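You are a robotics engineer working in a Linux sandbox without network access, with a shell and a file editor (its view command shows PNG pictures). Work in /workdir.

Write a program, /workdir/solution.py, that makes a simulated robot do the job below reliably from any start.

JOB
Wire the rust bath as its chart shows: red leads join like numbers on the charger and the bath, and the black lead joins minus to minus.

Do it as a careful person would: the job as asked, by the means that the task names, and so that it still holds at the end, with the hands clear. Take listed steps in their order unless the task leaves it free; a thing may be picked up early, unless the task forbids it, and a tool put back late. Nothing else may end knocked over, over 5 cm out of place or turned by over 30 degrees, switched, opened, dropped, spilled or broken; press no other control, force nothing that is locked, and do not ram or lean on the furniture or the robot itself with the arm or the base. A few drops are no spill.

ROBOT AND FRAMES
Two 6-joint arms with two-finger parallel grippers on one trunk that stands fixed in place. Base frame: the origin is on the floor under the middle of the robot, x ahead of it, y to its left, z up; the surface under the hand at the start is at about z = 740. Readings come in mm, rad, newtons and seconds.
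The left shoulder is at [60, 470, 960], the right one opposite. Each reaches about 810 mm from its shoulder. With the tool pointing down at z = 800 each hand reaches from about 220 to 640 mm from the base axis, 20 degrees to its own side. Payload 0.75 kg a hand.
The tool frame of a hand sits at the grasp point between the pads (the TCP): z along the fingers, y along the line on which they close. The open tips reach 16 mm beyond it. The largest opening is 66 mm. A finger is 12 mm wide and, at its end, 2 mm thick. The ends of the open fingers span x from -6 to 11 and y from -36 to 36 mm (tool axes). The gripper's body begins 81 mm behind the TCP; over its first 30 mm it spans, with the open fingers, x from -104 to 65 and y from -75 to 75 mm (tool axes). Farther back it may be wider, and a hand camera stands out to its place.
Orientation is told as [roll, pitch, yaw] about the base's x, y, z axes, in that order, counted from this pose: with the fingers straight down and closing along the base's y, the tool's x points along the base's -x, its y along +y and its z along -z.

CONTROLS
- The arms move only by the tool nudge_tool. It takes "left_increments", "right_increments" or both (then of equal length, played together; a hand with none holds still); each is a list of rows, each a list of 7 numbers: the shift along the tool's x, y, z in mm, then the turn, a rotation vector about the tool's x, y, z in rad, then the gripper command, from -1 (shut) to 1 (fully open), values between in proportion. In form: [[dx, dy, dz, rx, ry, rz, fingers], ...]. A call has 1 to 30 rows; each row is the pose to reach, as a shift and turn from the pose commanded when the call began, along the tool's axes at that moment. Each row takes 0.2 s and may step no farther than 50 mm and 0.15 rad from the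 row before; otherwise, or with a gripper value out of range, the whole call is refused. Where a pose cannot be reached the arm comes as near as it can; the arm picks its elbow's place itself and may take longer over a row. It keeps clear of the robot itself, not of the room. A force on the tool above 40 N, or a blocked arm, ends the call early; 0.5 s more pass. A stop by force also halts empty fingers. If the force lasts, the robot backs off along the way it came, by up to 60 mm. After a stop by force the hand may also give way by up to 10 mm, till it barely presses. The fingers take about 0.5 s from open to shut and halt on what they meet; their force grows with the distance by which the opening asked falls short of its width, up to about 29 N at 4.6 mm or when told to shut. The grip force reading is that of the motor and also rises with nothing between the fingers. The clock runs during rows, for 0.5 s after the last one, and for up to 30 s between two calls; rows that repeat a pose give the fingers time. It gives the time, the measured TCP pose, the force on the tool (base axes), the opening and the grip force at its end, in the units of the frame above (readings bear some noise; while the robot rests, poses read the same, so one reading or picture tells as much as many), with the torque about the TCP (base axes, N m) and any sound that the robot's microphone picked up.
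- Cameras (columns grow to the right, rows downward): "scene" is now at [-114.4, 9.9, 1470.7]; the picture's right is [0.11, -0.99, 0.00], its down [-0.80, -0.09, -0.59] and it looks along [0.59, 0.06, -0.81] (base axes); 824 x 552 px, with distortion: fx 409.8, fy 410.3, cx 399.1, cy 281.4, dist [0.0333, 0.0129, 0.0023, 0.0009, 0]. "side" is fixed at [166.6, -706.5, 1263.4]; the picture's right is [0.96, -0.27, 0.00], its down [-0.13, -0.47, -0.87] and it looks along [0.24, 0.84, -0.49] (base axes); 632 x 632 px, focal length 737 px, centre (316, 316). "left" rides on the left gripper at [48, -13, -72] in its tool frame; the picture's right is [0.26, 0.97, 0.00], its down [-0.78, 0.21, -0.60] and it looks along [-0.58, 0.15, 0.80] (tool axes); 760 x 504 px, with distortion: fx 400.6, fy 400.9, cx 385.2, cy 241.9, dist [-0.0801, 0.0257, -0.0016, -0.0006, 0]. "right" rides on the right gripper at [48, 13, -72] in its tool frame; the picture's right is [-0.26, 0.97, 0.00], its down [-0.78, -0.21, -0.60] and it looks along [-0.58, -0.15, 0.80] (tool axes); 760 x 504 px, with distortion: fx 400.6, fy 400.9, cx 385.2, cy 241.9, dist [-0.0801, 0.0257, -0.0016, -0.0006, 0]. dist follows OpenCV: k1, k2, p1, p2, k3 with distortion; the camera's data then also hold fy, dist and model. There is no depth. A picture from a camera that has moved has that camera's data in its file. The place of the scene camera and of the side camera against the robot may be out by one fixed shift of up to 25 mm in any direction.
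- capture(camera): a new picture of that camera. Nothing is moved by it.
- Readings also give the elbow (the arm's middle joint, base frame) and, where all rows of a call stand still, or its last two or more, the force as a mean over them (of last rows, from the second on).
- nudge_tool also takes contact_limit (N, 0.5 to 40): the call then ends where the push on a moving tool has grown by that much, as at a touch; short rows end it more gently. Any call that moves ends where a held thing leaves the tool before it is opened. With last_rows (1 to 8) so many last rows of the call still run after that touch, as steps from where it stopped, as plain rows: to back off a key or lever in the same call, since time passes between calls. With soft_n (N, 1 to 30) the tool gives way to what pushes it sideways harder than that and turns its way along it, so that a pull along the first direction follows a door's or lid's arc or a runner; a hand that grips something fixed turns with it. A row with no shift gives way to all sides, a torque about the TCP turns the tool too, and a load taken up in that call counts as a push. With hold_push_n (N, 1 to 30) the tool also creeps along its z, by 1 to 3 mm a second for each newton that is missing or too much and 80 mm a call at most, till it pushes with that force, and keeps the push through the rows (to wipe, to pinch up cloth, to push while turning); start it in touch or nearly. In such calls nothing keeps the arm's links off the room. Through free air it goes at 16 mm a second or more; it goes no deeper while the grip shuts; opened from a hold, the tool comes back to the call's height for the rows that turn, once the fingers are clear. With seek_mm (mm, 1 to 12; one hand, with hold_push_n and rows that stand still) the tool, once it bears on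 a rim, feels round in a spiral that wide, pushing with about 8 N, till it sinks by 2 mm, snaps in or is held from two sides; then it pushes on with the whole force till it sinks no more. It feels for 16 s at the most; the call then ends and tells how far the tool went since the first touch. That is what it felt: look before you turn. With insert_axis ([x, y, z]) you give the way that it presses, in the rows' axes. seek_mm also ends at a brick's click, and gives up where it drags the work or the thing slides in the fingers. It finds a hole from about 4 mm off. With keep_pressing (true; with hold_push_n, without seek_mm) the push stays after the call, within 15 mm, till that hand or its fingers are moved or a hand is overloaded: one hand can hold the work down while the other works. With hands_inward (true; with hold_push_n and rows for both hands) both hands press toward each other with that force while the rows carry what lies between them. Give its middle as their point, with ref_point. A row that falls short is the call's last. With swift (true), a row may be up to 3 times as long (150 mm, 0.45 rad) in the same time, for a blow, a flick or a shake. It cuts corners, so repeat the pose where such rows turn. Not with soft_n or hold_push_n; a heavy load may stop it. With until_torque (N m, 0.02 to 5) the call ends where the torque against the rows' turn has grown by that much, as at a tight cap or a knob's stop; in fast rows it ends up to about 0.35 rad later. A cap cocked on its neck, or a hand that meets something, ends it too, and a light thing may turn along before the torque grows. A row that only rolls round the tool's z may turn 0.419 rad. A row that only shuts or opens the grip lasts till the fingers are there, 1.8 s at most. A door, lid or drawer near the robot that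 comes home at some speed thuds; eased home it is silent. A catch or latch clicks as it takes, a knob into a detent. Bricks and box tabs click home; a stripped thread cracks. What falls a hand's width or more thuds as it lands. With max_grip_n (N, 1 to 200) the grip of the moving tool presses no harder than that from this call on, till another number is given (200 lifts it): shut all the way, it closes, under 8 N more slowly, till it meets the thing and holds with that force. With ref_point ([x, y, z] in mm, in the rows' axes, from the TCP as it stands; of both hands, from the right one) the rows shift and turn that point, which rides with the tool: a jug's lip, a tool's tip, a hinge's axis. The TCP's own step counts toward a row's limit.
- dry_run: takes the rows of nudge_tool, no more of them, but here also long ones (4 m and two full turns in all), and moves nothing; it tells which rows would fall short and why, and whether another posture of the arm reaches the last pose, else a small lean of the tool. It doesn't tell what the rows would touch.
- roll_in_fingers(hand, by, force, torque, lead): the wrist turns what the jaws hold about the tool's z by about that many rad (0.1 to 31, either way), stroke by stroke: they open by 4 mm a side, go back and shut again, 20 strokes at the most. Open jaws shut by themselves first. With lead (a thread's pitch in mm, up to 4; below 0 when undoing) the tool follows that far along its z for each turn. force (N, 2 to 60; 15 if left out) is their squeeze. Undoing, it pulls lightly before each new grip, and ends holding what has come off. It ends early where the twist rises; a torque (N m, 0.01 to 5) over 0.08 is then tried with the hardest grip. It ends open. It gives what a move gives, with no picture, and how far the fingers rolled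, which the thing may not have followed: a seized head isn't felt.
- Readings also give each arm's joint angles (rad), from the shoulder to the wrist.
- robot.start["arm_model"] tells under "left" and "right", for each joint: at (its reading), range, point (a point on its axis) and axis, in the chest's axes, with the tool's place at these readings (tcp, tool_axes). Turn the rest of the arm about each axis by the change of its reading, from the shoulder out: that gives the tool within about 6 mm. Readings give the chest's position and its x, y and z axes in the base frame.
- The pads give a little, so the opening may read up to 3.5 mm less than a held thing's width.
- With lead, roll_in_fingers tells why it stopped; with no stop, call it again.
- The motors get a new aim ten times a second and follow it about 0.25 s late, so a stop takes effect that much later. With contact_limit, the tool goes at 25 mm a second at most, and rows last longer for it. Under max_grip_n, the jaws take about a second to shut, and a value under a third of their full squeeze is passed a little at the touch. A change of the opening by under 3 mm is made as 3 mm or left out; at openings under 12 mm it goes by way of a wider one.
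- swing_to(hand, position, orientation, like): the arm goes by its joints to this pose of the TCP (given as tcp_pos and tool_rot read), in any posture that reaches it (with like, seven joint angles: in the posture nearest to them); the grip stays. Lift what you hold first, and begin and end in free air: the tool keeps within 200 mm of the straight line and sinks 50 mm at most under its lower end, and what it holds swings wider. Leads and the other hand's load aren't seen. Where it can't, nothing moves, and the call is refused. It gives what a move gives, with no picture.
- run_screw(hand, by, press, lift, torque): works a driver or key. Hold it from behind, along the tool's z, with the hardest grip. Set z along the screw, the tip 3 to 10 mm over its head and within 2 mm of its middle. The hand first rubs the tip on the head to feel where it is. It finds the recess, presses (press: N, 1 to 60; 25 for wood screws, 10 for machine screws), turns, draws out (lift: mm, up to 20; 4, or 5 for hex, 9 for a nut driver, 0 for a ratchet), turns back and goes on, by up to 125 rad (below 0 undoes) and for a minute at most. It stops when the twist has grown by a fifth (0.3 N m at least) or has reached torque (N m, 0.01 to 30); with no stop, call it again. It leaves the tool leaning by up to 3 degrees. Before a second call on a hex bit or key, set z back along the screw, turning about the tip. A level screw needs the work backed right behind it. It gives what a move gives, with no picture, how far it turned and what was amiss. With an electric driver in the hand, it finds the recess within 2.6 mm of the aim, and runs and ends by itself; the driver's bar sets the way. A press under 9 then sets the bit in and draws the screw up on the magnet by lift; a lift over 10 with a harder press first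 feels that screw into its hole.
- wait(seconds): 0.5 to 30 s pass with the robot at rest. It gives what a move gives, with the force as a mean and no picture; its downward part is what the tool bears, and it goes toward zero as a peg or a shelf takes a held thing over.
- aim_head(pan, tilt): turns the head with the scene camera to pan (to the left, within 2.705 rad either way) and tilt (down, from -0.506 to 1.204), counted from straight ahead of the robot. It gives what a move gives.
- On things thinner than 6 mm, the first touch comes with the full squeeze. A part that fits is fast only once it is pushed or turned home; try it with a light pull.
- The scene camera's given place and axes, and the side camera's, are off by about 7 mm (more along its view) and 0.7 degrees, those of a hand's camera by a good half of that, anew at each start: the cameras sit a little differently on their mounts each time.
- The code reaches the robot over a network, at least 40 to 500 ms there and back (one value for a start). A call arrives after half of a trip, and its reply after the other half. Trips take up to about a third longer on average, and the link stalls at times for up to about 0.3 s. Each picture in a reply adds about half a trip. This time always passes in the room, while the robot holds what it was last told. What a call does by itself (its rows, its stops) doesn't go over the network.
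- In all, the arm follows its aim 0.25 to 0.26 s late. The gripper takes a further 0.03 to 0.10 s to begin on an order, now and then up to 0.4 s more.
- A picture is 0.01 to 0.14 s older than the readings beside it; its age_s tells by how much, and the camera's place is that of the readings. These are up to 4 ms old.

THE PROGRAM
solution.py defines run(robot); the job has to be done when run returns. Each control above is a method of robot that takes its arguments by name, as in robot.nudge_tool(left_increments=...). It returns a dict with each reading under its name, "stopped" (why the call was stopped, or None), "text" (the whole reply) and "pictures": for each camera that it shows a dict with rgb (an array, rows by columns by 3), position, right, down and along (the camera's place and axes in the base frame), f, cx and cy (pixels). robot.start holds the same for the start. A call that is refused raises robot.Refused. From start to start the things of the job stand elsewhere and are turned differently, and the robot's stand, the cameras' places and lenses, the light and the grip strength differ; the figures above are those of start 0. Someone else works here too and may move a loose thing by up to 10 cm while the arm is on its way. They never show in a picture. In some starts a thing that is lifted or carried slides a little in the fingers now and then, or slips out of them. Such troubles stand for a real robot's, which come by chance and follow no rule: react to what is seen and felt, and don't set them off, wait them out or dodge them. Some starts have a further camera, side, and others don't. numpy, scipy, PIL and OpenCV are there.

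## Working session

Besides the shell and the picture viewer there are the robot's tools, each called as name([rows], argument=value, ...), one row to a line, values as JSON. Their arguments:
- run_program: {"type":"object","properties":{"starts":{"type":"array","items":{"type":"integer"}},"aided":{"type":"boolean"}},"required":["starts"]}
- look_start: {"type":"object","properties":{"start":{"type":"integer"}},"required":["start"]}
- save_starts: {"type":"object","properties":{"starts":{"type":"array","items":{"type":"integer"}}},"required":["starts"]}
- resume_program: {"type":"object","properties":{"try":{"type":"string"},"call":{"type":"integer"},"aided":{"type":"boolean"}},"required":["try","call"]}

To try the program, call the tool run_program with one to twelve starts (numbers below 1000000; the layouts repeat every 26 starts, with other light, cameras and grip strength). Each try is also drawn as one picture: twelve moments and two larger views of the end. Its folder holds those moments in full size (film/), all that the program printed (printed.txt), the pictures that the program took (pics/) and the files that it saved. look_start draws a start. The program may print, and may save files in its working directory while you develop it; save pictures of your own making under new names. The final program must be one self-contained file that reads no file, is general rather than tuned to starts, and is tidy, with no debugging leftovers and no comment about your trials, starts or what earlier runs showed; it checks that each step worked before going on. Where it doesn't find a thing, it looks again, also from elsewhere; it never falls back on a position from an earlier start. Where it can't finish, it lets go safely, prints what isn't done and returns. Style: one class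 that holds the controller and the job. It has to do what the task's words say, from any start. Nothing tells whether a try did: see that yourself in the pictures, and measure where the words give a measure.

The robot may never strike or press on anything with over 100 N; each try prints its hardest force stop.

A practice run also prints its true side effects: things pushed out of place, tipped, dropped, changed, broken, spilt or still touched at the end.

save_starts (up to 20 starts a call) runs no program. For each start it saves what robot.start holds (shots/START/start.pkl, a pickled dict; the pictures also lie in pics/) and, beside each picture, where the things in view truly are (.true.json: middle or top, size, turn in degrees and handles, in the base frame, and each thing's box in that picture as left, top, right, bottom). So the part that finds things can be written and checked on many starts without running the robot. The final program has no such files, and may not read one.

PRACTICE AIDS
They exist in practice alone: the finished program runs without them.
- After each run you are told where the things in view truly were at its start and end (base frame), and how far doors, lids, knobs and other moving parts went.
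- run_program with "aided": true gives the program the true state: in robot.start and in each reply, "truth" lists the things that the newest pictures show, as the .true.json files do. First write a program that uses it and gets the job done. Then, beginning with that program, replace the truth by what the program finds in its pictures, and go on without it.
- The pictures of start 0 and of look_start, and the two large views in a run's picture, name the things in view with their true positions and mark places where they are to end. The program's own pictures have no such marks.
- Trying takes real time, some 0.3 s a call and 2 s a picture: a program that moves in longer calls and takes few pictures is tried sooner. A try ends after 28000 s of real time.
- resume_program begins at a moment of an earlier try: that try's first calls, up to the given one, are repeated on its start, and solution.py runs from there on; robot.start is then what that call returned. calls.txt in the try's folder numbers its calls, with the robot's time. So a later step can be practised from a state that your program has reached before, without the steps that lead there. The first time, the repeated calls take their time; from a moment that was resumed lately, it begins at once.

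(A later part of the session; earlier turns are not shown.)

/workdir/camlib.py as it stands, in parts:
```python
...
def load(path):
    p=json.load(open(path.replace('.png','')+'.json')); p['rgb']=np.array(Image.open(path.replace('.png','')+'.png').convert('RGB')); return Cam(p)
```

```bash
cd /workdir && cat debug.py build.py base.py e8.py pushes.py ov.py
```

```text
# ======== development only ========
import time as _time, pickle as _pickle, traceback as _tb
from PIL import Image as _Image, ImageDraw as _Draw
np.set_printoptions(precision=1, suppress=True, linewidth=250)
_log = open("log.txt", "w"); _views = []; _S = Bag(depth=0, n=0, truth=None, w=None)
def L(*a): print(" " * _S.depth + " ".join(str(x) for x in a), file=_log, flush=True)
def _s(v):
    if isinstance(v, Bag):
        if hasattr(v, "name"): return v.name
        if hasattr(v, "rgb"): return "view"
        if hasattr(v, "colour"): return "plug%s%s" % ("RGK"[v.colour], v.p[:2].round())
        return "bag"
    if isinstance(v, np.ndarray):
        if v.shape == (3, 3): return "R" + str(np.degrees(Rotation.from_matrix(v @ STRAIGHT_DOWN).as_euler("ZXY")).round())
        return str(v.round(2))
    if isinstance(v, (tuple, list)): return "(" + ",".join(_s(x) for x in v[:8]) + ")"
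    if isinstance(v, float): return "%.2f" % v
    return str(v)
def _flush():
    while _views:
        n, v, fits = _views.pop()
        im = _Image.fromarray((255 * (v.rgb / 255.) ** .8).astype(np.uint8)); d = _Draw.Draw(im)
        for f in fits:
            for p, g, s in zip(f.px, f.good, f.shown):
                if s: d.rectangle([p[0] - .5, p[1] - .5, p[0] + .5, p[1] + .5], fill=(0, 255, 0) if g > .4 else (255, 0, 255))
        im.save("o%03d.jpg" % n, quality=88)
def _rec(name, pick):
    f = globals()[name]
    def g(view, *a, **k):
        r = f(view, *a, **k)
        if _views: _views[-1][2].extend(pick(r))
        if name == "find_device": L("  dev", a[0].name, r[0], np.degrees(turn_of(r[1] @ a[2].T)), "d", r[0] - a[1], "score %.2f" % r[3])
        if name == "lying_plugs": L("  plugs", " ".join("%s%s%d/%d" % ("RGK"[p.colour], p.p.round().astype(int), p.paint * 100, p.edges * 100) for p in r if p.edges > .4))
        return r
    globals()[name] = g
_rec("find_device", lambda r: [r[2]]); _rec("lying_plugs", lambda r: [p.fit for p in r if p.edges > .45]); _rec("upright_plug", lambda r: [r[2]])
_mv = make_view
def make_view(pic):
    _flush(); v = _mv(pic); _views.append((_S.n, v, [])); return v
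class _Robot:
    def __init__(s, r): s.r = r; s.start = r.start; s.Refused = r.Refused
    def __getattr__(s, name):
        def f(**k):
            r = getattr(s.r, name)(**k); _S.n += 1
            if name == "capture":
                T = r.get("truth"); o = ""
                if T and k["camera"] != "scene":
                    p = _S.w.pose(k["camera"])[0]; P = [t for t in T if "plug" in t["name"]]
                    if P: t = min(P, key=lambda t: np.linalg.norm(t["centre"] - p)); o = "true %s tilt %s yaw %s" % (t["centre"], t["tilt"], t["yaw"])
                L("  #%d pic" % _S.n, k["camera"], o)
            elif name == "nudge_tool":
                h = "left" if "left_increments" in k else "right"; opt = {a: b for a, b in k.items() if "incr" not in a and a != "insert_axis"}
                extra = [l.replace("the commanded pose is now the measured one", "RB").replace(" tool went since the first touch", "").replace("the force on the tool changed", "touch")[:110] for l in r["text"].split("\n") if l and not l.startswith(("left", "right", "time", "chest", "head "))]
                L("  #%d t%.0f" % (_S.n, r["time_s"]), h[0], len(k[h + "_increments"]), np.array(k[h + "_increments"][-1][:3]), "->", np.array(r[h + "_tcp_pos"]), "F", np.array(r[h + "_force"]).round(), "w", r[h + "_grip_width"], opt or "", extra or "")
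            return r
        return f
def _trace(name):
    f = getattr(Wiring, name)
    def g(self, *a, **k):
        _S.w = self; L(name, *map(_s, a)); _S.depth += 1
        try:
            r = f(self, *a, **k)
            if name == "gauge": L("= %.2f" % r, "p", self.held.p, "slant %.1f" % np.degrees(np.arctan2(self.held.axis[0], self.held.axis[2])))
            elif r is not None: L("=", _s(r))
            if name == "take": L("mount", [(m.p - m.told_p, round(m.quality, 2)) for m in self.mount.values()], "offset", list(self.offset.values()))
            return r
        except Mishap as m:
            L("!!", m); raise
        finally: _S.depth -= 1
    setattr(Wiring, name, g)
for _n in "wire survey next_step take lay insert shift spot gauge standing touch_down recover press search drag reseat".split():
    if hasattr(Wiring, _n): _trace(_n)
def run(robot):
    try: Wiring(_Robot(robot)).run()
    except Exception: L(_tb.format_exc()); print(_tb.format_exc()[-300:])
    _flush()
import sys
parts=[open('vis.py').read(), open('dev.py').read().replace('from vis import *\n\n\n',''), open('geo.py').read(), open('ctl.py').read()]
s='\n\n'.join(p.strip('\n')+'\n' for p in parts)
open('lib.py','w').write(s)
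open('solution.py','w').write(s+(open('debug.py').read() if 'final' not in sys.argv else ''))
import time, pickle
import numpy as np
from scipy.spatial.transform import Rotation as Rot
R0=np.diag([-1.,1.,-1.])
def rv(v): return Rot.from_rotvec(v).as_matrix()
def lg(R): return Rot.from_matrix(R).as_rotvec()
def rot_of(rpy): return Rot.from_euler('xyz',rpy).as_matrix()@R0
def rpy_of(R): return Rot.from_matrix(R@R0).as_euler('xyz')
def unit(v): v=np.asarray(v,float); return v/np.linalg.norm(v)
def frame(z,x):
    z=unit(z); x=unit(np.asarray(x,float)-z*np.dot(x,z)); return np.stack([x,np.cross(z,x),z],1)
class B:
    def __init__(s,robot):
        s.r=robot; s.last=robot.start; s.g={'left':1.,'right':1.}
    def pose(s,h): return np.array(s.last[h+'_tcp_pos']),rot_of(s.last[h+'_tool_rot'])
    def call(s,name,**k):
        t=time.time(); r=getattr(s.r,name)(**k)
        if 'left_tcp_pos' in r: s.last=r
        return r
    def rows(s,h,p,R,step=30,rstep=0.12,hold=2,g=None):
        p0,Rm=s.pose(h)
        d=Rm.T@(np.asarray(p)-p0); w=lg(Rm.T@R)
        n=int(max(1,np.ceil(np.linalg.norm(d)/step),np.ceil(np.linalg.norm(w)/rstep)))
        if g is not None: s.g[h]=g
        return [[*map(float,d*min(1,(i+1)/n)),*map(float,w*min(1,(i+1)/n)),s.g[h]] for i in range(n+hold)]
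    def move(s,h,p,R,step=30,rstep=0.12,hold=0,g=None,**k):
        rows=s.rows(h,p,R,step,rstep,hold,g)
        r=s.call('nudge_tool',**{h+'_increments':rows[:30]},**k)
        q,Q=s.pose(h)
        print('mv',h,'t',r['time_s'],'err',np.round(q-p,1),np.round(np.degrees(lg(Q@R.T)),1),'F',r[h+'_force'],'w',r[h+'_grip_width'],r[h+'_grip_force'],'stop',r['stopped'],list(r.get('pictures',{})))
        return r
    def shot(s,c):
        r=s.r.capture(camera=c)
        if 'truth' in r: s.truth=r['truth']
        return r
    def near(s,p,d=60):
        for t in s.truth:
            if 'plug' in t['name'] and np.linalg.norm(np.array(t['centre'])-p)<d: print('   truth',t)
    def plug(s,h):
        s.shot(h); p=s.pose(h)[0]
        t=min([t for t in s.truth if 'plug' in t['name']],key=lambda t:np.linalg.norm(np.array(t['centre'])-p))
        print('   plug',t['centre'],'tilt',t['tilt'],'yaw',t['yaw'],'tcp',p)
        return np.array(t['centre'])
    def rep(s,h,r):
        print('  ',r['time_s'],r[h+'_tcp_pos'],r[h+'_tool_rot'],'F',r[h+'_force'],'w',r[h+'_grip_width'],'stop:',r['stopped'])
        for l in r['text'].split('\n'):
            if not l.startswith(('left','right','time','chest','head')): print('     |',l)
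    def both(s,T,hold=2,g=None,step=35):
        rows={h:s.rows(h,*T[h],step=step,rstep=0.13,hold=0,g=g) for h in T}
        n=min(30-hold,max(len(r) for r in rows.values()))
        k={}
        for h,r in rows.items():
            e=np.array(r[-1][:6])*min(1,n/len(r))
            k[h+'_increments']=[[*map(float,e*min(1,(i+1)/n)),s.g[h]] for i in range(n+hold)]
        s.call('nudge_tool',**k)
        print({h:np.round(s.pose(h)[0]-T[h][0]).tolist() for h in T},s.last['stopped'])
def run(robot):
    b=B(robot); h='right'; D=[]
    def go(row,n=3,**k):
        r=b.call('nudge_tool',**{h+'_increments':[[*map(float,row),-1.]]*n},**k)
        D.append((np.array(row),{k:v for k,v in r.items() if k not in('pictures','truth')})); return r
    D.append((np.zeros(6),{k:v for k,v in robot.start.items() if k not in('pictures','truth')}))
    p,R=b.pose(h); dn=R.T@[0,0,-1.]
    for i in range(11):
        r=go(np.r_[4*dn,0,0,0]); print(i,r[h+'_tcp_pos'],r[h+'_tool_rot'],r[h+'_force'],r[h+'_wrist_torque'],r[h+'_joint angles'],r['stopped'],'snap' in r['text'])
        if r['stopped']: break
    b.plug(h)
    for k in range(6):
        for s in (1,-2,1): go(np.eye(6)[k]*s*(5 if k<3 else .04))
    pickle.dump(D,open('data.pkl','wb'))
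import sys,re,glob
for d in sorted(glob.glob('runs/'+sys.argv[1]+'*')):
    L=open(d+'/log.txt').read().split('\n'); print(d)
    for i,l in enumerate(L):
        if l.strip().startswith('insert'): print(l.strip())
        if 'hold_push' in l:
            l=re.sub(r'"(left|right) joints allow[^"]*",? ?','',l); l=re.sub(r"the (left|right) tool went since the first touch",'went',l)
            print('  ',l.strip().split()[0],l[l.index('->'):][:260].replace("'hold_push_n'","F").replace("'seek_mm'","s"), '|',L[i+1].strip()[12:])
        if l.strip().startswith('standing'): print('    standing',L[i+1].strip(),L[i+3].strip())
import sys,glob
from montage import *
d=glob.glob('runs/'+sys.argv[1]+'*')[0]; n=[int(a) for a in sys.argv[2].split(',')]
box=eval(sys.argv[3]) if len(sys.argv)>3 else (130,0,630,330); cols=int(sys.argv[4]) if len(sys.argv)>4 else min(len(n),3)
montage([d+'/o%03d.jpg'%k for k in n],'v/a.png',cols,crop=box,labels=n,w=int(sys.argv[5]) if len(sys.argv)>5 else None)
```

```bash
cd /workdir && ls runs | tr '\n' ' ' && cat > an3.py <<'EOF'
import pickle, glob, numpy as np
from scipy.spatial.transform import Rotation as Rot
np.set_printoptions(precision=2,suppress=True,linewidth=220)
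D=pickle.load(open(glob.glob('runs/012_start0*/data.pkl')[0],'rb'))
S=pickle.load(open('shots/0/start.pkl','rb'))
m=S['arm_model']['right']
for k in m: print(k,np.array(m[k]))
for row,r in D:
    print(row, np.array(r['right_tcp_pos']), np.array(r['right_tool_rot'])*57.3, 'F',np.array(r['right_force']),'M',np.array(r['right_wrist_torque']),'q',np.array(r['right_joint angles'])*57.3)
print(D[3][1]['text'])
EOF
python3 an3.py
```

```text
003_start0 004_start0 005_start0 006_start0 007_start0 008_start0 009_start0 010_start15 010_start17 010_start20 010_start22 010_start3 010_start6 011_start0 011_start20 011_start6 012_start0 at [0.9  0.29 0.   1.23 0.   1.63 0.9 ]
range [[-3.05  3.05]
 [-1.82  1.22]
 [ 0.    0.  ]
 [ 0.03  3.11]
 [-3.05  3.05]
 [-1.83  2.2 ]
 [-3.05  3.05]]
point [[  60.  -470.   -48. ]
 [  60.  -470.     0. ]
 [  60.  -470.     0. ]
 [ 148.5 -357.3  270.2]
 [ 271.9 -200.3  280.2]
 [ 333.6 -121.7  285.2]
 [ 332.8 -122.6  180.4]]
axis [[ 0.    0.    1.  ]
 [-0.79  0.62  0.  ]
 [ 0.    0.    0.  ]
 [-0.79  0.62  0.  ]
 [ 0.62  0.79  0.05]
 [-0.79  0.62  0.  ]
 [-0.01 -0.01 -1.  ]]
slides [False False False False False False False]
tcp [ 332.1 -123.4   85.4]
tool_axes [[-1.   -0.    0.01]
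 [-0.    1.   -0.01]
 [-0.01 -0.01 -1.  ]]
[0. 0. 0. 0. 0. 0.] [474.4 -13.9 886.6] [  0.4  -52.6   -2.41] F [-2.8 -4.5  0.5] M [ 0.02 -0.01  0.07] q [ 61.02  44.81   0.    69.39 -60.11  54.61  95.4 ]
[ 3.18 -0.02  2.43  0.    0.    0.  ] [474.7 -14.  884.1] [  0.4  -52.72  -2.52] F [-1.  -1.2  0.9] M [-0.08  0.01 -0.08] q [ 61.02  45.1    0.    69.39 -60.28  54.49  95.81]
[ 3.18 -0.02  2.43  0.    0.    0.  ] [475.2 -13.8 881.6] [  0.69 -52.72  -2.75] F [-0.9  0.2  0.3] M [-0.07  0.02 -0.11] q [ 61.02  45.38   0.    69.39 -60.68  54.21  96.32]
[ 3.18 -0.02  2.43  0.    0.    0.  ] [475.4 -13.4 880.1] [  0.8  -52.83  -2.69] F [-3.8 -3.3  5.1] M [-0.08  0.13 -0.07] q [ 60.91  45.5    0.    69.39 -60.91  54.09  96.49]
[ 3.18 -0.02  2.43  0.    0.    0.  ] [475.5 -13.3 880. ] [  0.57 -53.    -2.58] F [-9.  -7.9  9. ] M [-0.18  0.26  0.  ] q [ 61.02  45.61   0.    69.39 -61.08  54.09  96.61]
[ 3.18 -0.02  2.43  0.    0.    0.  ] [475.9 -13.3 880.2] [  0.52 -53.4   -2.41] F [-9.  -8.5 10.5] M [-0.31  0.23 -0.06] q [ 61.02  45.73   0.    69.39 -61.6   54.09  97.01]
[ 3.18 -0.02  2.43  0.    0.    0.  ] [476.7 -13.1 880.1] [  0.69 -53.8   -2.58] F [-8.8 -7.9 12.7] M [-0.34  0.22 -0.15] q [ 61.02  45.78   0.    69.5  -62.23  54.09  97.52]
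[ 3.18 -0.02  2.43  0.    0.    0.  ] [477.5 -12.9 879.8] [  0.52 -54.21  -2.41] F [-9.1 -9.6 15.3] M [-0.4   0.21 -0.15] q [ 61.02  46.01   0.    69.5  -62.8   54.09  97.81]
[ 3.18 -0.02  2.43  0.    0.    0.  ] [480.6 -13.8 878.5] [  1.09 -54.61  -2.98] F [-6.7 -7.5 16.8] M [-0.33  0.12 -0.17] q [ 60.8   46.18   0.    69.5  -63.6   53.8   98.73]
[ 3.18 -0.02  2.43  0.    0.    0.  ] [482.1 -13.8 878. ] [  1.6  -54.89  -3.38] F [-4.6 -6.4 16.6] M [-0.33  0.09 -0.15] q [ 60.68  46.41   0.    69.5  -64.12  53.52  99.3 ]
[ 3.18 -0.02  2.43  0.    0.    0.  ] [483.5 -13.7 877.6] [  1.6  -55.24  -3.38] F [-5.3 -8.4 18. ] M [-0.31  0.09 -0.13] q [ 60.62  46.58   0.    69.39 -64.52  53.4   99.59]
[ 3.18 -0.02  2.43  0.    0.    0.  ] [485.3 -13.9 876.9] [  2.18 -55.41  -4.01] F [-2.2 -6.3 18.8] M [-0.31  0.08 -0.14] q [ 60.39  46.7    0.    69.39 -64.98  53.23 100.22]
[5. 0. 0. 0. 0. 0.] [485.9 -14.2 876.7] [  3.04 -55.7   -4.93] F [-0.2 -3.6 20.1] M [-0.27  0.06 -0.17] q [ 60.39  46.81   0.    69.5  -65.49  53.12 101.13]
[-10.  -0.  -0.  -0.  -0.  -0.] [486.1 -13.9 876.6] [  2.01 -55.29  -3.78] F [-3.2 -8.1 16.9] M [-0.24 -0.01 -0.09] q [ 60.28  46.81   0.    69.22 -64.81  53.12  99.82]
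[5. 0. 0. 0. 0. 0.] [486.4 -13.9 876.5] [  2.41 -55.41  -4.18] F [-1.5 -6.2 17.6] M [-0.23  0.07 -0.08] q [ 60.28  46.93   0.    69.22 -64.92  53.12 100.1 ]
[0. 5. 0. 0. 0. 0.] [490.8 -15.1 869.3] [  1.32 -55.18  -3.61] F [ -1.9 -12.8  15.5] M [-0.19 -0.11  0.16] q [ 59.88  48.19   0.    68.02 -64.69  53.29  99.53]
[ -0. -10.  -0.  -0.  -0.  -0.] [490.2 -16.4 869.6] [  3.61 -55.58  -5.1 ] F [12.7 10.4 13.3] M [ 0.07 -0.2  -0.18] q [ 59.82  47.33   0.    70.08 -66.3   51.68 102.11]
[0. 5. 0. 0. 0. 0.] [490.3 -16.1 869.4] [  2.92 -55.29  -4.58] F [ 2.1 -5.  14.1] M [ 0.   -0.14  0.13] q [ 59.82  47.5    0.    69.39 -65.49  52.09 101.13]
[0. 0. 5. 0. 0. 0.] [490.7 -15.5 869.2] [  2.29 -55.18  -4.13] F [-4.5 -9.7 17.3] M [-0.18  0.04  0.1 ] q [ 59.82  47.73   0.    68.93 -65.21  52.43 100.39]
[ -0.  -0. -10.  -0.  -0.  -0.] [490.4 -16.5 869.4] [  3.21 -55.41  -5.27] F [14.   8.2 13.1] M [ 0.09 -0.18 -0.1 ] q [ 59.82  47.62   0.    69.33 -65.61  52.43 101.54]
[0. 0. 5. 0. 0. 0.] [490.4 -16.5 869.3] [  3.21 -55.41  -5.27] F [ 9.   3.3 13.1] M [-0.02 -0.19 -0.12] q [ 59.82  47.62   0.    69.33 -65.61  52.43 101.54]
[0.   0.   0.   0.04 0.   0.  ] [490.1 -16.  869.2] [  1.2  -55.41  -4.7 ] F [ 6.7  0.3 12.4] M [ 0.18 -0.21  0.08] q [ 60.22  48.59   0.    67.21 -64.52  54.61  99.99]
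[-0.   -0.   -0.   -0.08 -0.   -0.  ] [490.8 -16.6 869.4] [  4.58 -55.29  -4.7 ] F [ 6.8  1.5 16.4] M [-0.15 -0.09 -0.19] q [ 59.42  46.53   0.    71.4  -66.93  49.79 102.51]
[0.   0.   0.   0.04 0.   0.  ] [490.3 -16.4 869.3] [  2.98 -55.47  -4.7 ] F [ 7.3 -2.4 11.7] M [ 0.11 -0.27  0.09] q [ 59.82  47.39   0.    69.68 -65.89  52.03 101.54]
[0.   0.   0.   0.   0.04 0.  ] [490.5 -16.1 869.3] [  2.69 -53.4   -4.18] F [ 6.3 -2.  12.8] M [ 0.06 -0.29  0.1 ] q [ 59.42  47.33   0.    68.7  -62.69  51.8   98.33]
[-0.   -0.   -0.   -0.   -0.08 -0.  ] [489.4 -16.3 869.5] [  2.98 -57.3   -5.1 ] F [ 2.8 -2.8 13.5] M [-0.01  0.    0.06] q [ 60.28  47.79   0.    70.02 -68.42  52.89 104.  ]
[0.   0.   0.   0.   0.04 0.  ] [489.5 -16.  869.4] [  2.12 -56.1   -4.18] F [ 6.3 -0.9 15.8] M [-0.08 -0.37 -0.12] q [ 60.11  47.79   0.    69.39 -66.53  52.89 101.71]
[0.   0.   0.   0.   0.   0.04] [489.7 -16.1 869.3] [  3.78 -55.7   -6.3 ] F [ 1.  -7.5 16.7] M [-0.17 -0.2   0.18] q [ 59.99  47.73   0.    69.22 -65.89  52.83 102.4 ]
[-0.   -0.   -0.   -0.   -0.   -0.08] [489.5 -15.1 869.3] [ -0.4  -55.7   -0.92] F [ 4.4  0.6 13.6] M [-0.04 -0.22 -0.12] q [ 59.99  47.73   0.    69.22 -65.89  52.6   99.3 ]
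[0.   0.   0.   0.   0.   0.04] [489.6 -15.5 869.2] [  1.66 -55.52  -3.5 ] F [ 2.8 -4.8 15.2] M [-0.09 -0.02  0.14] q [ 59.99  47.73   0.    69.1  -65.72  52.72 100.62]
time_s: 76.7
left_tcp_pos: [300.0, 429.3, 1029.2]
left_tool_rot: [-0.01, 0.012, 0.002]
left_force: [0.1, -0.4, -1.3]
left_mean force: [-0.09, -0.08, -0.18]
left_wrist_torque: [0.01, 0.0, 0.03]
left_grip_width: 66.1
left_grip_force: 0.1
left_joint angles: [0.157, -0.37, 0.0, 2.049, 0.012, 1.473, 0.157]
left_elbow: [7.9, 478.0, 1260.9]
right_tcp_pos: [475.4, -13.4, 880.1]
right_tool_rot: [0.014, -0.922, -0.047]
right_force: [-3.8, -3.3, 5.1]
right_mean force: [-4.09, -2.56, 4.39]
right_wrist_torque: [-0.08, 0.13, -0.07]
right_grip_width: 13.6
right_grip_force: 29.1
right_joint angles: [1.063, 0.794, 0.0, 1.211, -1.063, 0.944, 1.684]
right_elbow: [184.1, -246.1, 1127.9]
right joints allow a turn about the tool's z of: [1.222, -4.712]
chest position: [-0.1, -0.2, 960.1]
chest axes: [[1.0, 0.0, 0.0002], [0.0, 1.0, 0.0001], [-0.0002, -0.0001, 1.0]]
head pan, tilt: [0.099, 0.901]
```

```bash
cd /workdir && cat > kin.py <<'EOF'
import pickle, numpy as np
from scipy.spatial.transform import Rotation as Rot
R0=np.diag([-1.,1,-1])
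def rv(v): return Rot.from_rotvec(v).as_matrix()
def lg(R): return Rot.from_matrix(R).as_rotvec()
S=pickle.load(open('shots/0/start.pkl','rb'))
J6=[0,1,3,4,5,6]
def fk(h,q):
    m=S['arm_model'][h]; at=np.array(m['at']); R=np.eye(3); t=np.zeros(3); ax=[];pt=[]
    for i in J6:
        a=R@np.array(m['axis'][i]); p=R@np.array(m['point'][i])+t
        ax.append(a);pt.append(p)
        T=rv(a*(q[i]-at[i])); R=T@R; t=T@(t-p)+p
    tcp=R@np.array(m['tcp'])+t; TR=R@np.array(m['tool_axes']).T
    J=np.stack([np.r_[np.cross(a,tcp-p)/1000,a] for a,p in zip(ax,pt)],1)
    return tcp+[0,0,960],TR,J
def ik(h,p,R,q):
    q=np.array(q,float)
    for _ in range(20):
        a,A,J=fk(h,q); e=np.r_[(p-a)/1000,lg(R@A.T)]
        q[J6]+=np.linalg.solve(J,e)
    return q
EOF
cat > an3.py <<'EOF'
import glob
from kin import *
np.set_printoptions(precision=2,suppress=True,linewidth=220)
D=pickle.load(open(glob.glob('runs/012_start0*/data.pkl')[0],'rb'))
h='right'
r=D[0][1]; q=np.array(r[h+'_joint angles']); p,R,J=fk(h,q)
print(p,r[h+'_tcp_pos'],np.degrees(lg(R@(Rot.from_euler('xyz',r[h+'_tool_rot']).as_matrix()@R0).T)))
pc,Rc=p.copy(),R.copy(); X=[];Y=[]
for row,r in D:
    pc=pc+Rc@row[:3]; Rc=Rc@rv(row[3:])
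    q=np.array(r[h+'_joint angles']); p,R,J=fk(h,q); qc=ik(h,pc,Rc,q)
    F=np.array(r.get(h+'_mean force',r[h+'_force']))
    tau=-J.T@np.r_[F,r[h+'_wrist_torque']]
    X.append((qc-q)[J6]);Y.append(tau)
    print('dq',np.degrees(qc-q)[J6],'tau',tau,'d',pc-p)
X=np.array(X);Y=np.array(Y)
for j in range(6):
    A=np.c_[X[:,j],np.ones(len(X))]; c,*_=np.linalg.lstsq(A,Y[:,j],rcond=None); print(j,c,np.std(A@c-Y[:,j]))
EOF
python3 an3.py
```

```text
[474.06 -13.8  886.62] [474.4, -13.9, 886.6] [ 0.03 -0.01  0.03]
dq [ 0. -0.  0.  0.  0. -0.] tau [ 0.52 -0.07 -1.1  -0.24 -0.82  0.03] d [0. 0. 0.]
dq [ 0.    0.08  0.13 -0.14 -0.13  0.13] tau [-0.12  0.48 -0.09 -0.02 -0.34  0.02] d [-0.11 -0.1  -1.36]
dq [ 0.    0.16  0.26 -0.05 -0.09  0.15] tau [-0.01  0.68  0.3   0.1  -0.17 -0.01] d [-0.58 -0.85 -3.18]
dq [ 0.11  0.43  0.37 -0.13 -0.21  0.5 ] tau [-0.73  2.17  0.34  0.03 -0.65  0.02] d [-1.79 -0.33 -6.46]
dq [ 0.    0.7   0.47 -0.27 -0.44  0.91] tau [-0.71  3.72 -0.19 -0.04 -1.71  0.15] d [-1.1  -1.06 -9.64]
dq [ 0.    0.97  0.55 -0.06 -0.67  1.03] tau [-0.83  4.97  0.26  0.22 -2.01  0.22] d [ -1.89  -1.06 -13.6 ]
dq [ 0.    1.31  0.51  0.26 -0.9   1.04] tau [-0.78  6.43  1.27  0.57 -2.02  0.19] d [ -2.67  -0.73 -17.73]
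dq [ 0.    1.48  0.58  0.52 -1.11  1.26] tau [-0.32  7.75  1.73  0.87 -2.39  0.24] d [ -3.46  -0.63 -20.62]
dq [ 0.23  1.72  0.63  1.02 -1.04  0.86] tau [ 0.55  8.58  2.8   1.33 -2.15  0.17] d [ -6.44   0.   -24.52]
dq [ 0.34  1.91  0.67  1.22 -0.96  0.79] tau [ 1.07  9.19  3.45  1.64 -2.05  0.19] d [ -7.97  -0.04 -27.16]
dq [ 0.4   2.15  0.81  1.32 -1.05  1.01] tau [ 1.82 10.12  3.48  1.76 -2.57  0.18] d [ -9.16  -0.37 -30.9 ]
dq [ 0.63  2.47  0.83  1.47 -1.08  0.88] tau [ 1.75 10.25  4.25  2.   -2.07  0.18] d [-11.59   0.71 -34.66]
dq [ 0.93  2.52  1.24  1.56 -1.04  0.9 ] tau [ 1.78 10.85  5.15  2.26 -1.73  0.13] d [-15.09   0.81 -37.84]
dq [ 0.45  2.19  0.46  1.73 -0.88  0.34] tau [ 1.76  9.34  3.6   1.79 -2.1   0.15] d [ -9.46   0.6  -30.07]
dq [ 0.75  2.24  1.    1.41 -0.96  1.  ] tau [ 1.82 10.1   4.34  2.   -1.89  0.14] d [-12.59   0.83 -33.09]
dq [ 1.39  1.84  0.47  1.83 -0.55  0.7 ] tau [ 3.94  8.89  2.87  1.96 -2.66  0.24] d [-16.88   6.7  -26.52]
dq [ 0.96  1.    1.83  2.14 -0.1  -0.15] tau [ 2.03  9.83  8.29  3.07  0.9  -0.16] d [-16.02  -2.48 -26.08]
dq [ 1.2   1.66  0.83  1.99  0.07 -0.03] tau [ 3.08  8.1   4.15  2.04 -1.21  0.07] d [-16.08   1.88 -26.8 ]
dq [ 0.82  2.11  0.59  1.64 -0.56  0.5 ] tau [ 2.61  8.99  2.86  1.65 -2.47  0.21] d [-12.56   1.64 -29.7 ]
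dq [ 1.59  0.88  1.56  2.17  0.02 -0.23] tau [ 2.65  9.14  7.62  2.95  0.76 -0.13] d [-20.35   3.09 -23.31]
dq [ 1.2   1.55  0.89  2.1  -0.27 -0.43] tau [ 2.88  8.55  6.33  2.63  0.   -0.06] d [-16.38   2.96 -26.35]
dq [ 1.18  1.98  0.18  2.51  0.75 -0.56] tau [ 3.17  7.7   5.    2.28 -0.33 -0.11] d [-15.65   1.32 -27.31]
dq [ 1.19  1.34  1.48  1.72 -0.79  0.36] tau [ 2.58 10.5   6.93  2.71 -0.57  0.02] d [-17.04   2.65 -27.04]
dq [ 1.2   1.78  0.54  2.39  0.13 -0.43] tau [ 3.33  7.77  5.04  2.3  -0.51 -0.04] d [-16.15   2.44 -27.15]
dq [ 1.12  1.61  0.61  2.75  0.14 -0.51] tau [ 3.48  9.18  5.89  2.67 -0.43  0.01] d [-16.39   2.04 -26.5 ]
dq [ 1.21  1.68  1.    1.41 -0.33  0.31] tau [ 2.29  8.31  4.48  1.98 -1.04  0.04] d [-15.52   2.58 -26.99]
dq [ 0.92  1.38  0.83  3.02 -0.73 -0.61] tau [ 3.47  9.98  6.18  2.87 -0.97 -0.01] d [-15.38   2.44 -26.48]
dq [ 1.03  1.43  1.    2.39 -0.68  1.  ] tau [ 3.32 10.28  5.11  2.66 -1.61  0.24] d [-15.71   2.66 -26.66]
dq [ 1.03  1.44  1.    2.39 -0.44 -0.49] tau [ 2.05  9.56  6.12  2.55 -0.47 -0.04] d [-15.66   1.86 -26.55]
dq [ 1.03  1.43  1.12  2.21 -0.56  0.48] tau [ 3.32  8.52  4.31  2.16 -1.32  0.15] d [-15.67   1.9  -26.91]
0 [152.24  -0.13] 0.603580131526023
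1 [222.37   2.04] 1.7104716436020162
2 [268.15   0.19] 1.48454008901166
3 [56.94  0.28] 0.3208446335434638
4 [86.38 -0.49] 0.661575448363206
5 [10.01  0.02] 0.05923034794039563
```

```bash
cd /workdir && sed -n 1,75p runs/011_start0/log.txt | cut -c1-260; python3 -c "
import json
d=json.load(open('shots/0/pics/000_scene.true.json'))
d=d if isinstance(d,list) else list(d.values())[-1]
for t in d[:5]: print(t)
"
```

```text
wire 2
 survey
    #1 t2 l 8 [-28.6 328.3  55.3] -> [ 300.7  426.8 1030.2] F [ 2. -1.  2.] w 66.1  ["left joints allow a turn about the tool's z of: [3.142, -2.793]"]
    #2 t4 r 7 [  32.7 -306.4   18.3] -> [ 301.8 -427.1 1028.8] F [3. 0. 2.] w 66.1  ["right joints allow a turn about the tool's z of: [2.793, -3.142]"]
    #4 pic scene 
    dev charger [508.9 159.1 819.8] [-0.   0.1  4.7] d [-11.1 109.1  -0.2] score 0.76
    dev bath [ 509.9 -101.3  846.2] [-0.1 -0.1 -0. ] d [ -10.1 -151.3    0.2] score 0.85
    plugs R[ 342 -247  747]95/99 R[ 215 -244  747]98/96 K[ 312 -268  747]90/99 R[ 266 -216  747]92/97 R[ 396 -209  747]91/97 R[340 283 747]86/94 K[304 262 747]82/93 R[221 286 747]88/85 R[257 313 747]76/91 R[415 321 747]75/91 K[ 499 -598  748]21/46
 next_step 2
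  = (plugR[ 396. -209.],charger)
 shift plugR[ 396. -209.] left
  take right plugR[ 396. -209.] False
     #5 t13 r 14 [-69.8 199.9 120.9] -> [ 368.7 -232.2  912.5] F [-3. -2. -0.] w 66.1  ["right joints allow a turn about the tool's z of: [3.491, -2.443]"]
     #6 t14 r 3 [-24.9   0.2  67.6] -> [ 390.1 -207.6  848.4] F [-2. -2.  1.] w 66.1  ["right joints allow a turn about the tool's z of: [3.491, -2.443]"]
   spot right plugR[ 396. -209.]
      #7 pic right true [406.0, -204.0, 747.0] tilt 90 yaw 176.0
      plugs R[ 405 -205  743]100/100
    = ([ 405.4 -204.5  742.8],[-0.1 -1.   0. ])
     #8 t16 r 2 [-3.9  6.8 55.2] -> [ 402.7 -203.2  795.2] F [-2. -3.  1.] w 23.8  ["right joints allow a turn about the tool's z of: [3.316, -2.618]"]
     #9 pic right true [406.0, -204.0, 747.0] tilt 90 yaw 176.0
     plugs R[ 407 -206  745]40/95
     #10 t17 r 1 [ 2.7  6.3 20.8] -> [ 405.1 -205.2  774.6] F [-1. -2.  1.] w 23.8  ["right joints allow a turn about the tool's z of: [3.316, -2.793]"]
     #11 t18 r 1 [0.9 2.  0.5] -> [ 406.  -204.9  774.1] F [-1.  1.  2.] w 23.8  ["right joints allow a turn about the tool's z of: [3.316, -2.793]"]
     #12 t19 r 1 [ 1.3  2.6 -0.3] -> [ 403.9 -205.1  772.9] F [1. 2. 1.] w 23.8  ["right joints allow a turn about the tool's z of: [3.316, -2.793]"]
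     #13 pic right true [406.0, -204.0, 747.0] tilt 90 yaw 176.0
     plugs R[ 408 -207  746]93/87
   touch_down right [ 403.9 -206.6  757.5] R[ 85. -19.   0.]
      #14 t22 r 11 [ 1.6  8.6 25.6] -> [ 404.  -206.5  759.6] F [-3. -2.  4.] w 24.1 {'contact_limit': 5} ["right joints allow a turn about the tool's z of: [3.316, -2.793]", "stopped in row 9 (right hand): the force on the tool changed by as much as was asked
     #15 t23 r 3 [0. 0. 0.] -> [ 403.9 -206.1  759.5] F [2. 1. 0.] w 13.6  ["right joints allow a turn about the tool's z of: [3.316, -2.793]"]
     #16 t25 r 4 [  0.1 -29.4 -85.1] -> [ 400.  -210.6  836.4] F [-0. -0. -3.] w 13.6  ["right joints allow a turn about the tool's z of: [3.491, -2.618]"]
     #17 pic right true [404.0, -210.0, 825.0] tilt 92 yaw 57.0
   gauge view
    = 0.85 p [-0.2 -0.1 13. ] slant 90.1
   mount [(array([0., 0., 0.]), 0.0), (array([ 6.1,  0. , -7. ]), np.float64(0.85))] offset [array([0., 0., 0.]), array([11.4,  2.1, -0. ])]
  lay [ 295.  -157.5  747.5] [-0.1 -1.   0. ] 0
     #18 t27 r 4 [-47.5  89.9 -39.3] -> [ 309.7 -156.1  847.3] F [-1. -1. -2.] w 13.6  ["right joints allow a turn about the tool's z of: [3.491, -2.443]"]
     #19 t28 r 2 [-0.2  4.2 67.3] -> [ 311.  -147.9  796.5] F [0. 1. 2.] w 13.6  ["right joints allow a turn about the tool's z of: [3.491, -2.443]"]
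     #20 t29 r 1 [ 8.4  4.1 16.2] -> [ 306.5 -155.1  780.1] F [1. 1. 1.] w 13.6  ["right joints allow a turn about the tool's z of: [3.491, -2.443]"]
   touch_down right [ 306.4 -155.4  755. ] R[84.  0.  0.]
      #21 t31 r 15 [ 0.5  0.3 37. ] -> [ 305.  -156.6  762. ] F [0. 1. 5.] w 13.6 {'contact_limit': 5} ["right joints allow a turn about the tool's z of: [3.491, -2.443]", "stopped in row 10 (right hand): the force on the tool changed by as much as was asked; 
      #22 t33 r 8 [-1.4 -1.3 19.5] -> [ 305.6 -155.7  761.9] F [-2. -0.  2.] w 13.6 {'contact_limit': 8} ["right joints allow a turn about the tool's z of: [3.491, -2.443]", "stopped in row 4 (right hand): the force on the tool changed by as much as was asked;
     #23 t34 r 3 [0. 0. 0.] -> [ 305.5 -155.7  761.9] F [ 0.  0. -0.] w 29.7  ["right joints allow a turn about the tool's z of: [3.491, -2.443]"]
     #24 t35 r 2 [ -0.1   0.2 -60. ] -> [ 303.2 -160.2  809.9] F [-0. -0. -2.] w 29.7  ["right joints allow a turn about the tool's z of: [3.491, -2.443]"]
 survey
    #25 t37 r 4 [   2.6    1.5 -110.1] -> [ 303.4 -160.2  919.6] F [ 1. -1. -2.] w 29.7  ["right joints allow a turn about the tool's z of: [3.491, -2.443]"]
    #26 t40 r 13 [ 271.2  -24.9 -104. ] -> [ 298.  -428.7 1030.2] F [ 2.  0. -1.] w 65.5  ["right joints allow a turn about the tool's z of: [2.793, -3.142]"]
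    #27 pic scene 
    dev charger [508.9 159.1 819.8] [-0.   0.1  4.9] d [-11.1 109.1  -0.2] score 0.76
    dev bath [ 509.9 -101.2  846.2] [-0.1 -0.1 -0. ] d [ -10.1 -151.2    0.2] score 0.86
    plugs R[ 342 -247  747]96/98 R[ 215 -244  747]99/95 R[ 294 -163  747]92/98 K[ 312 -268  747]90/99 R[ 266 -216  747]93/96 R[340 283 747]86/92 K[305 262 747]84/92 R[415 321 747]77/93 R[257 313 747]78/90 R[221 286 747]86/84 K[ 499 -598  748]23/49
 next_step 2
  = (plugR[ 294. -163.],bath)
 take right plugR[ 294. -163.] True
    #28 t46 r 15 [  8.5 249.3 135.6] -> [ 292.6 -180.2  909. ] F [-4. -4. -1.] w 65.5  ["right joints allow a turn about the tool's z of: [3.316, -2.618]"]
    #29 t47 r 3 [-65.1  -8.4  32.9] -> [ 305.6 -151.4  845. ] F [-2. -4.  1.] w 65.5  ["right joints allow a turn about the tool's z of: [3.316, -2.618]"]
  spot right plugR[ 294. -163.]
     #30 pic right true [303.0, -157.0, 748.0] tilt 88 yaw -57.0
     plugs R[ 298 -156  746]100/100 R[ 269 -210  746]100/98 R[ 346 -245  741]99/97 K[ 315 -266  741]62/81 R[ 217 -237  750]30/74
   = ([ 298.4 -156.2  745.9],[-0.1 -1.  -0. ])
    #31 t49 r 2 [-36.9   6.8  39.2] -> [ 300.9 -144.8  792.1] F [-1. -1.  1.] w 30.4  ["right joints allow a turn about the tool's z of: [3.316, -2.618]"]
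    #32 t50 r 1 [1.5 1.3 2.3] -> [ 299.4 -145.7  789. ] F [2. 2. 1.] w 30.4  ["right joints allow a turn about the tool's z of: [3.316, -2.618]"]
    #33 t51 r 1 [ 2.7 -0.1 -0.8] -> [ 297.9 -147.1  790. ] F [-2. -3.  2.] w 30.4  ["right joints allow a turn about the tool's z of: [3.316, -2.618]"]
    #34 pic right true [303.0, -157.0, 748.0] tilt 88 yaw -57.0
    plugs R[ 300 -157  747]100/100
    #35 t52 r 1 [-12.6  -3.4  16.1] -> [ 298.4 -148.9  772.7] F [-2. -3.  2.] w 30.4  ["right joints allow a turn about the tool's z of: [3.316, -2.618]"]
    #36 t53 r 1 [-3.  -2.6  1.6] -> [ 300.8 -148.6  769. ] F [-3. -4.  2.] w 30.4  ["right joints allow a turn about the tool's z of: [3.316, -2.618]"]
    #37 pic right true [303.0, -157.0, 748.0] tilt 88 yaw -57.0
    plugs R[ 301 -157  748]100/99
  touch_down right [ 302.  -148.4  752.7] R[84.  0. 39.]
     #38 t55 r 12 [-18.8  -1.1  22.7] -> [ 303.5 -148.8  756.1] F [-1. -3. -0.] w 30.4 {'contact_limit': 5} ["right joints allow a turn about the tool's z of: [3.316, -2.618]", "stopped in row 8 (right hand): the force on the tool changed by as much as was ask
    #39 t57 r 3 [0. 0. 0.] -> [ 303.6 -148.8  756.1] F [-0.  0.  0.] w 13.6  ["right joints allow a turn about the tool's z of: [3.316, -2.618]"]
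    #40 t58 r 4 [ 56.5   0.1 -70. ] -> [ 301.5 -152.2  833.2] F [-1. -1. -3.] w 13.6  ["right joints allow a turn about the tool's z of: [3.316, -2.618]"]
    #41 pic right true [302.0, -161.0, 826.0] tilt 90 yaw -16.0
  gauge view
   = 0.75 p [ 0.2 -0.4 12.5] slant 49.9
{'name': 'red lead', 'centre': [229.0, 30.0, 743.0], 'corners': [[232.0, 274.0, 747.0], [225.0, -214.0, 747.0], [225.0, -214.0, 747.0], [232.0, 274.0, 747.0]], 'top_z': 748.0, 'box': [288, 353, 544, 383]}
{'name': 'red banana plug', 'centre': [233.0, 299.0, 747.0], 'size': [15.0, 15.0, 54.0], 'yaw': 178.0, 'tilt': 90, 'foot_top_z': [740.0, 755.0], 'box': [261, 348, 289, 357]}
{'name': 'red banana plug', 'centre': [225.0, -239.0, 747.0], 'size': [15.0, 15.0, 54.0], 'yaw': 177.0, 'tilt': 90, 'foot_top_z': [740.0, 755.0], 'box': [543, 379, 574, 390]}
{'name': 'red lead', 'centre': [272.0, 58.0, 743.0], 'corners': [[269.0, 302.0, 747.0], [276.0, -186.0, 747.0], [276.0, -186.0, 747.0], [269.0, 302.0, 747.0]], 'top_z': 748.0, 'box': [279, 335, 526, 359]}
{'name': 'red banana plug', 'centre': [269.0, 327.0, 747.0], 'size': [15.0, 15.0, 54.0], 'yaw': 179.0, 'tilt': 90, 'foot_top_z': [740.0, 755.0], 'box': [253, 330, 280, 339]}
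```

```bash
cd /workdir && python3 pushes.py 011 | cut -c1-330
```

```text
runs/011_start0
insert bath 2
   #56 -> [475.3 -14.9 873.1] F [-1. -3.  1.] w 13.6 {F: 14, s: 4} ['went: [0.2, -0.6, -6.5]', 'stopped in row 10 (right hand): it sank and bears again, or is held from two sides; the commanded pose is now the measured one'] | t true [479.0, -6.0, 865.0] tilt 5 yaw -176.0
   #58 -> [476.8 -15.5 868.4] F [-1. -2.  2.] w 13.6 {F: 22, s: 4} ['went: [0.6, -0.5, -4.5]', 'stopped in row 10 (right hand): it sank and bears again, or is held from two sides; the commanded pose is now the measured one'] | t true [480.0, -6.0, 861.0] tilt 1 yaw -176.0
    standing #62 pic right true [480.0, -6.0, 861.0] tilt 1 yaw -176.0 = (17.47,0.47)
insert charger 2
   #130 -> [517.7 198.4 845.5] F [-2.  1.  3.] w 13.3 {F: 14, s: 4} ['went: [0.5, -2.9, -5.3]', 'stopped in row 10 (left hand): it sank and bears again, or is held from two sides; the commanded pose is now the measured one'] | t true [516.0, 200.0, 827.0] tilt 90 yaw -86.0
    standing #134 pic left true [481.0, 206.0, 827.0] tilt 90 yaw -84.0 = (16.67,0.01)
insert charger 4
   #172 -> [497.4 123.5 846. ] F [-2.  1.  3.] w 13.6 {F: 14, s: 4} ['went: [-1.2, -0.7, -15.4]', 'heard: snap', 'stopped in row 10 (left hand): it sank and bears again, or is held from two sides; the commanded pose is now the measured one'] | t true [507.0, 129.0, 831.0] tilt 1 yaw 5.0
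    standing #176 pic left true [507.0, 129.0, 831.0] tilt 0 yaw 5.0 !! the left hand does not see the charger
insert bath 4
   #232 -> [ 479.2 -193.1  868.6] F [-2. -2.  2.] w 13.6 {F: 14, s: 4} ['went: [0.6, -4.9, -9.6]', 'heard: snap', 'stopped in row 10 (right hand): it sank and bears again, or is held from two sides; the commanded pose is now the measured one'] | ht true [483.0, -184.0, 858.0] tilt 1 yaw -179.0
    standing #236 pic right true [483.0, -183.0, 858.0] tilt 1 yaw -179.0 = (15.83,0.28)
insert charger minus
   #285 -> [501.3  86.1 847.1] F [-1.  0.  2.] w 13.6 {F: 14, s: 4} ['went: [-1.6, 0.6, -15.1]', 'heard: snap', 'stopped in row 10 (left hand): it sank and bears again, or is held from two sides; the commanded pose is now the measured one'] | t true [510.0, 91.0, 832.0] tilt 0 yaw 4.0
    standing #289 pic left true [510.0, 91.0, 832.0] tilt 0 yaw 4.0 = (15.50,0.57)
insert bath minus
   #329 -> [ 492.1 -112.7  870.5] F [-4. -1.  2.] w 13.6 {F: 14, s: 4} ['went: [1.6, -7.7, -11.6]', 'stopped in row 10 (right hand): it sank and bears again, or is held from two sides; the commanded pose is now the measured one'] | ht true [496.0, -102.0, 862.0] tilt 2 yaw 146.0
    standing #333 pic right true [496.0, -102.0, 862.0] tilt 1 yaw 147.0 = (19.39,0.40)
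insert charger 3
   #363 -> [494.3 161.9 847. ] F [-1.  1.  1.] w 13.6 {F: 14, s: 4} ['went: [-3.8, 0.9, -14.7]', 'stopped in row 10 (left hand): it sank and bears again, or is held from two sides; the commanded pose is now the measured one'] | t true [503.0, 167.0, 833.0] tilt 2 yaw 4.0
    standing #367 pic left true [504.0, 167.0, 833.0] tilt 1 yaw 4.0 !! the left hand does not see the charger
insert bath 3
   #404 -> [ 562.6 -200.1  873.5] F [-4. -1.  2.] w 13.6 {F: 14, s: 4} ['went: [-0.8, -9.0, -6.3]', 'stopped in row 10 (right hand): it sank and bears again, or is held from two sides; the commanded pose is now the measured one'] | ht true [568.0, -190.0, 867.0] tilt 7 yaw 167.0
    standing #408 pic right true [480.0, -190.0, 858.0] tilt 1 yaw -175.0 = (24.24,0.83)
insert charger 1
runs/011_start20
insert charger 2
   #84 -> [547.7 310.9 848.6] F [-3.  1.  4.] w 13.7 {F: 14, s: 4} ['went: [-1.1, 0.0, -9.3]', 'stopped in row 10 (left hand): it sank and bears again, or is held from two sides; the commanded pose is now the measured one'] |  true [561.0, 312.0, 838.0] tilt 4 yaw -150.0
   #86 -> [545.8 311.6 840. ] F [-2.  0.  4.] w 13.7 {F: 22, s: 4} ['went: [-1.7, -0.1, -7.9]', 'heard: snap', 'stopped in row 10 (left hand): it sank and bears again, or is held from two sides; the commanded pose is now the measured one'] |  true [560.0, 312.0, 831.0] tilt 0 yaw -149.0
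    standing #90 pic left true [560.0, 312.0, 831.0] tilt 0 yaw -149.0 = (14.87,0.57)
insert bath 2
   #127 -> [507.8 115.9 873. ] F [-4.  2.  5.] w 13.7 {F: 14, s: 4} ['went: [0.7, -0.4, -8.0]', 'stopped in row 10 (left hand): it sank and bears again, or is held from two sides; the commanded pose is now the measured one'] | t true [520.0, 115.0, 863.0] tilt 3 yaw 59.0
   #129 -> [507.3 116.8 864.6] F [-4.  4.  5.] w 13.7 {F: 22, s: 4} ['went: [-1.5, 0.6, -7.4]', 'heard: snap', 'stopped in row 10 (left hand): it sank and bears again, or is held from two sides; the commanded pose is now the measured one'] | t true [521.0, 115.0, 857.0] tilt 1 yaw 61.0
    standing #133 pic left true [521.0, 115.0, 857.0] tilt 1 yaw 61.0 = (15.30,0.43)
insert charger 4
   #205 -> [545.5 236.3 846.1] F [-4.  2.  1.] w 13.7 {F: 14, s: 4} ['went: [-2.6, 1.8, -11.6]', 'stopped in row 10 (left hand): it sank and bears again, or is held from two sides; the commanded pose is now the measured one'] | t true [556.0, 236.0, 836.0] tilt 1 yaw 3.0
    standing #209 pic left true [556.0, 236.0, 836.0] tilt 1 yaw 3.0 = (19.44,0.69)
insert bath 4
   #251 -> [494.9 -37.5 876.2] F [-3. -1.  1.] w 13.7 {F: 14, s: 4} ['went: [0.6, 1.2, -7.2]', 'heard: snap', 'stopped in row 10 (right hand): it sank and bears again, or is held from two sides; the commanded pose is now the measured one'] | ht true [511.0, -55.0, 857.0] tilt 0 yaw 127.0
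    standing #255 pic right true [511.0, -55.0, 857.0] tilt 0 yaw 127.0 !! the right hand does not see the bath
insert bath minus
   #299 -> [519.1  28.7 869.2] F [-1. -1.  4.] w 13.5 {F: 14, s: 4} ['went: [5.7, -11.6, -17.2]', 'stopped in row 10 (right hand): it sank and bears again, or is held from two sides; the commanded pose is now the measured one'] | ht true [540.0, 18.0, 859.0] tilt 47 yaw -146.0
    standing #303 pic right true [524.0, 11.0, 864.0] tilt 51 yaw -69.0 !! the right hand does not see the bath
insert charger minus
   #348 -> [539.8 199.3 840.1] F [-5.  3.  4.] w 13.7 {F: 14, s: 4} ['went: [-4.5, 1.7, -10.9]', 'stopped in row 10 (left hand): it sank and bears again, or is held from two sides; the commanded pose is now the measured one'] | t true [553.0, 198.0, 837.0] tilt 2 yaw -24.0
    standing #352 pic left true [553.0, 198.0, 837.0] tilt 1 yaw -25.0 = (20.40,0.41)
insert charger 3
   #380 -> [546.5 275.2 842.5] F [-2.  0.  2.] w 13.7 {F: 14, s: 4} ['went: [-3.6, 1.3, -12.3]', 'stopped in row 10 (left hand): it sank and bears again, or is held from two sides; the commanded pose is now the measured one'] | t true [558.0, 274.0, 835.0] tilt 1 yaw 5.0
    standing #384 pic left true [558.0, 274.0, 835.0] tilt 1 yaw 5.0 = (18.95,0.68)
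insert bath 3
runs/011_start6
insert bath 2
   #66 -> [503.7 -35.7 885.6] F [ 7.  2. 10.] w 13.6 {F: 14, s: 4} ['went: [0.7, -0.6, -2.0]'] | t true [507.0, -30.0, 872.0] tilt 13 yaw 48.0
   #68 -> [499.5 -46.9 865.7] F [-2. -3.  1.] w 13.4 {F: 22, s: 4} ['went: [-4.9, -11.1, -20.1]', 'stopped in row 10 (right hand): it sank and bears again, or is held from two sides; the commanded pose is now the measured one'] | t true [500.0, -41.0, 857.0] tilt 69 yaw 71.0
    standing #72 pic right true [504.0, -42.0, 853.0] tilt 90 yaw 64.0 = (32.69,0.20)
insert charger 2
   #131 -> [502.2 131.4 856.9] F [-1.  0.  1.] w 13.4 {F: 14, s: 4} ['went: [-7.0, -3.2, -5.7]', 'stopped in row 10 (left hand): it sank and bears again, or is held from two sides; the commanded pose is now the measured one'] | t true [515.0, 155.0, 844.0] tilt 28 yaw -22.0
   #133 -> [504.  127.  842.5] F [-0.  2.  2.] w 13.6 {F: 22, s: 4} ['went: [1.0, -1.5, -13.6]', 'stopped in row 10 (left hand): it sank and bears again, or is held from two sides; the commanded pose is now the measured one'] | t true [519.0, 152.0, 833.0] tilt 65 yaw -38.0
    standing #137 pic left true [490.0, 153.0, 837.0] tilt 52 yaw -52.0 = (24.58,0.13)
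insert charger 4
   #181 -> [503.3  60.9 851.6] F [-0.  0.  2.] w 13.6 {F: 14, s: 4} ['went: [-5.0, 0.2, -12.1]', 'stopped in row 10 (left hand): it sank and bears again, or is held from two sides; the commanded pose is now the measured one'] | t true [515.0, 82.0, 836.0] tilt 2 yaw -1.0
   #183 -> [503.3  59.5 846.5] F [1. 0. 3.] w 13.6 {F: 22, s: 4} ['went: [0.4, 0.1, -5.1]', 'heard: snap', 'stopped in row 10 (left hand): it sank and bears again, or is held from two sides; the commanded pose is now the measured one'] | t true [516.0, 83.0, 831.0] tilt 0 yaw -2.0
    standing #187 pic left true [516.0, 83.0, 831.0] tilt 0 yaw -2.0 = (14.18,0.57)
insert bath 4
   #227 -> [ 497.9 -207.3  881.4] F [-2. -0.  2.] w 13.6 {F: 14, s: 4} ['went: [1.4, -0.3, -6.4]', 'stopped in row 10 (right hand): it sank and bears again, or is held from two sides; the commanded pose is now the measured one'] | ht true [502.0, -204.0, 866.0] tilt 5 yaw 144.0
   #229 -> [ 502.5 -207.1  872.1] F [-2. -1.  4.] w 13.4 {F: 22, s: 4} ['went: [3.2, -0.1, -9.4]', 'heard: snap', 'stopped in row 10 (right hand): it sank and bears again, or is held from two sides; the commanded pose is now the measured one'] | ht true [506.0, -204.0, 857.0] tilt 0 yaw 149.0
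    standing #233 pic right true [506.0, -204.0, 857.0] tilt 0 yaw 149.0 !! the right hand does not see the bath
insert charger minus
   #270 -> [498.8  22.1 865.6] F [ 5. -6.  9.] w 13.6 {F: 14, s: 4} ['went: [-10.2, -2.2, -1.3]'] | t true [513.0, 42.0, 846.0] tilt 12 yaw 0.0
   #272 -> [503.4  24.7 848.6] F [-3.  3.  2.] w 13.6 {F: 22, s: 4} ['went: [4.4, 2.6, -16.4]', 'heard: snap', 'stopped in row 10 (left hand): it sank and bears again, or is held from two sides; the commanded pose is now the measured one'] | t true [516.0, 45.0, 831.0] tilt 0 yaw -1.0
    standing #276 pic left true [516.0, 45.0, 831.0] tilt 0 yaw -1.0 = (15.69,0.55)
insert bath minus
   #316 -> [ 518.4 -123.8  876. ] F [ 0. -1.  0.] w 13.4 {F: 14, s: 4} ['went: [-0.8, -5.1, -9.8]', 'stopped in row 10 (right hand): it sank and bears again, or is held from two sides; the commanded pose is now the measured one'] | ht true [521.0, -119.0, 864.0] tilt 2 yaw 148.0
    standing #320 pic right true [522.0, -119.0, 864.0] tilt 1 yaw 148.0 = (21.36,0.42)
insert charger 3
   #362 -> [504.2  98.4 849.3] F [-2.  2.  1.] w 13.6 {F: 14, s: 4} ['went: [-4.0, 1.5, -12.3]', 'stopped in row 10 (left hand): it sank and bears again, or is held from two sides; the commanded pose is now the measured one'] | t true [516.0, 83.0, 831.0] tilt 0 yaw -4.0
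    standing #366 pic left true [516.0, 83.0, 831.0] tilt 0 yaw -4.0 = (18.77,0.67)
insert bath 3
```

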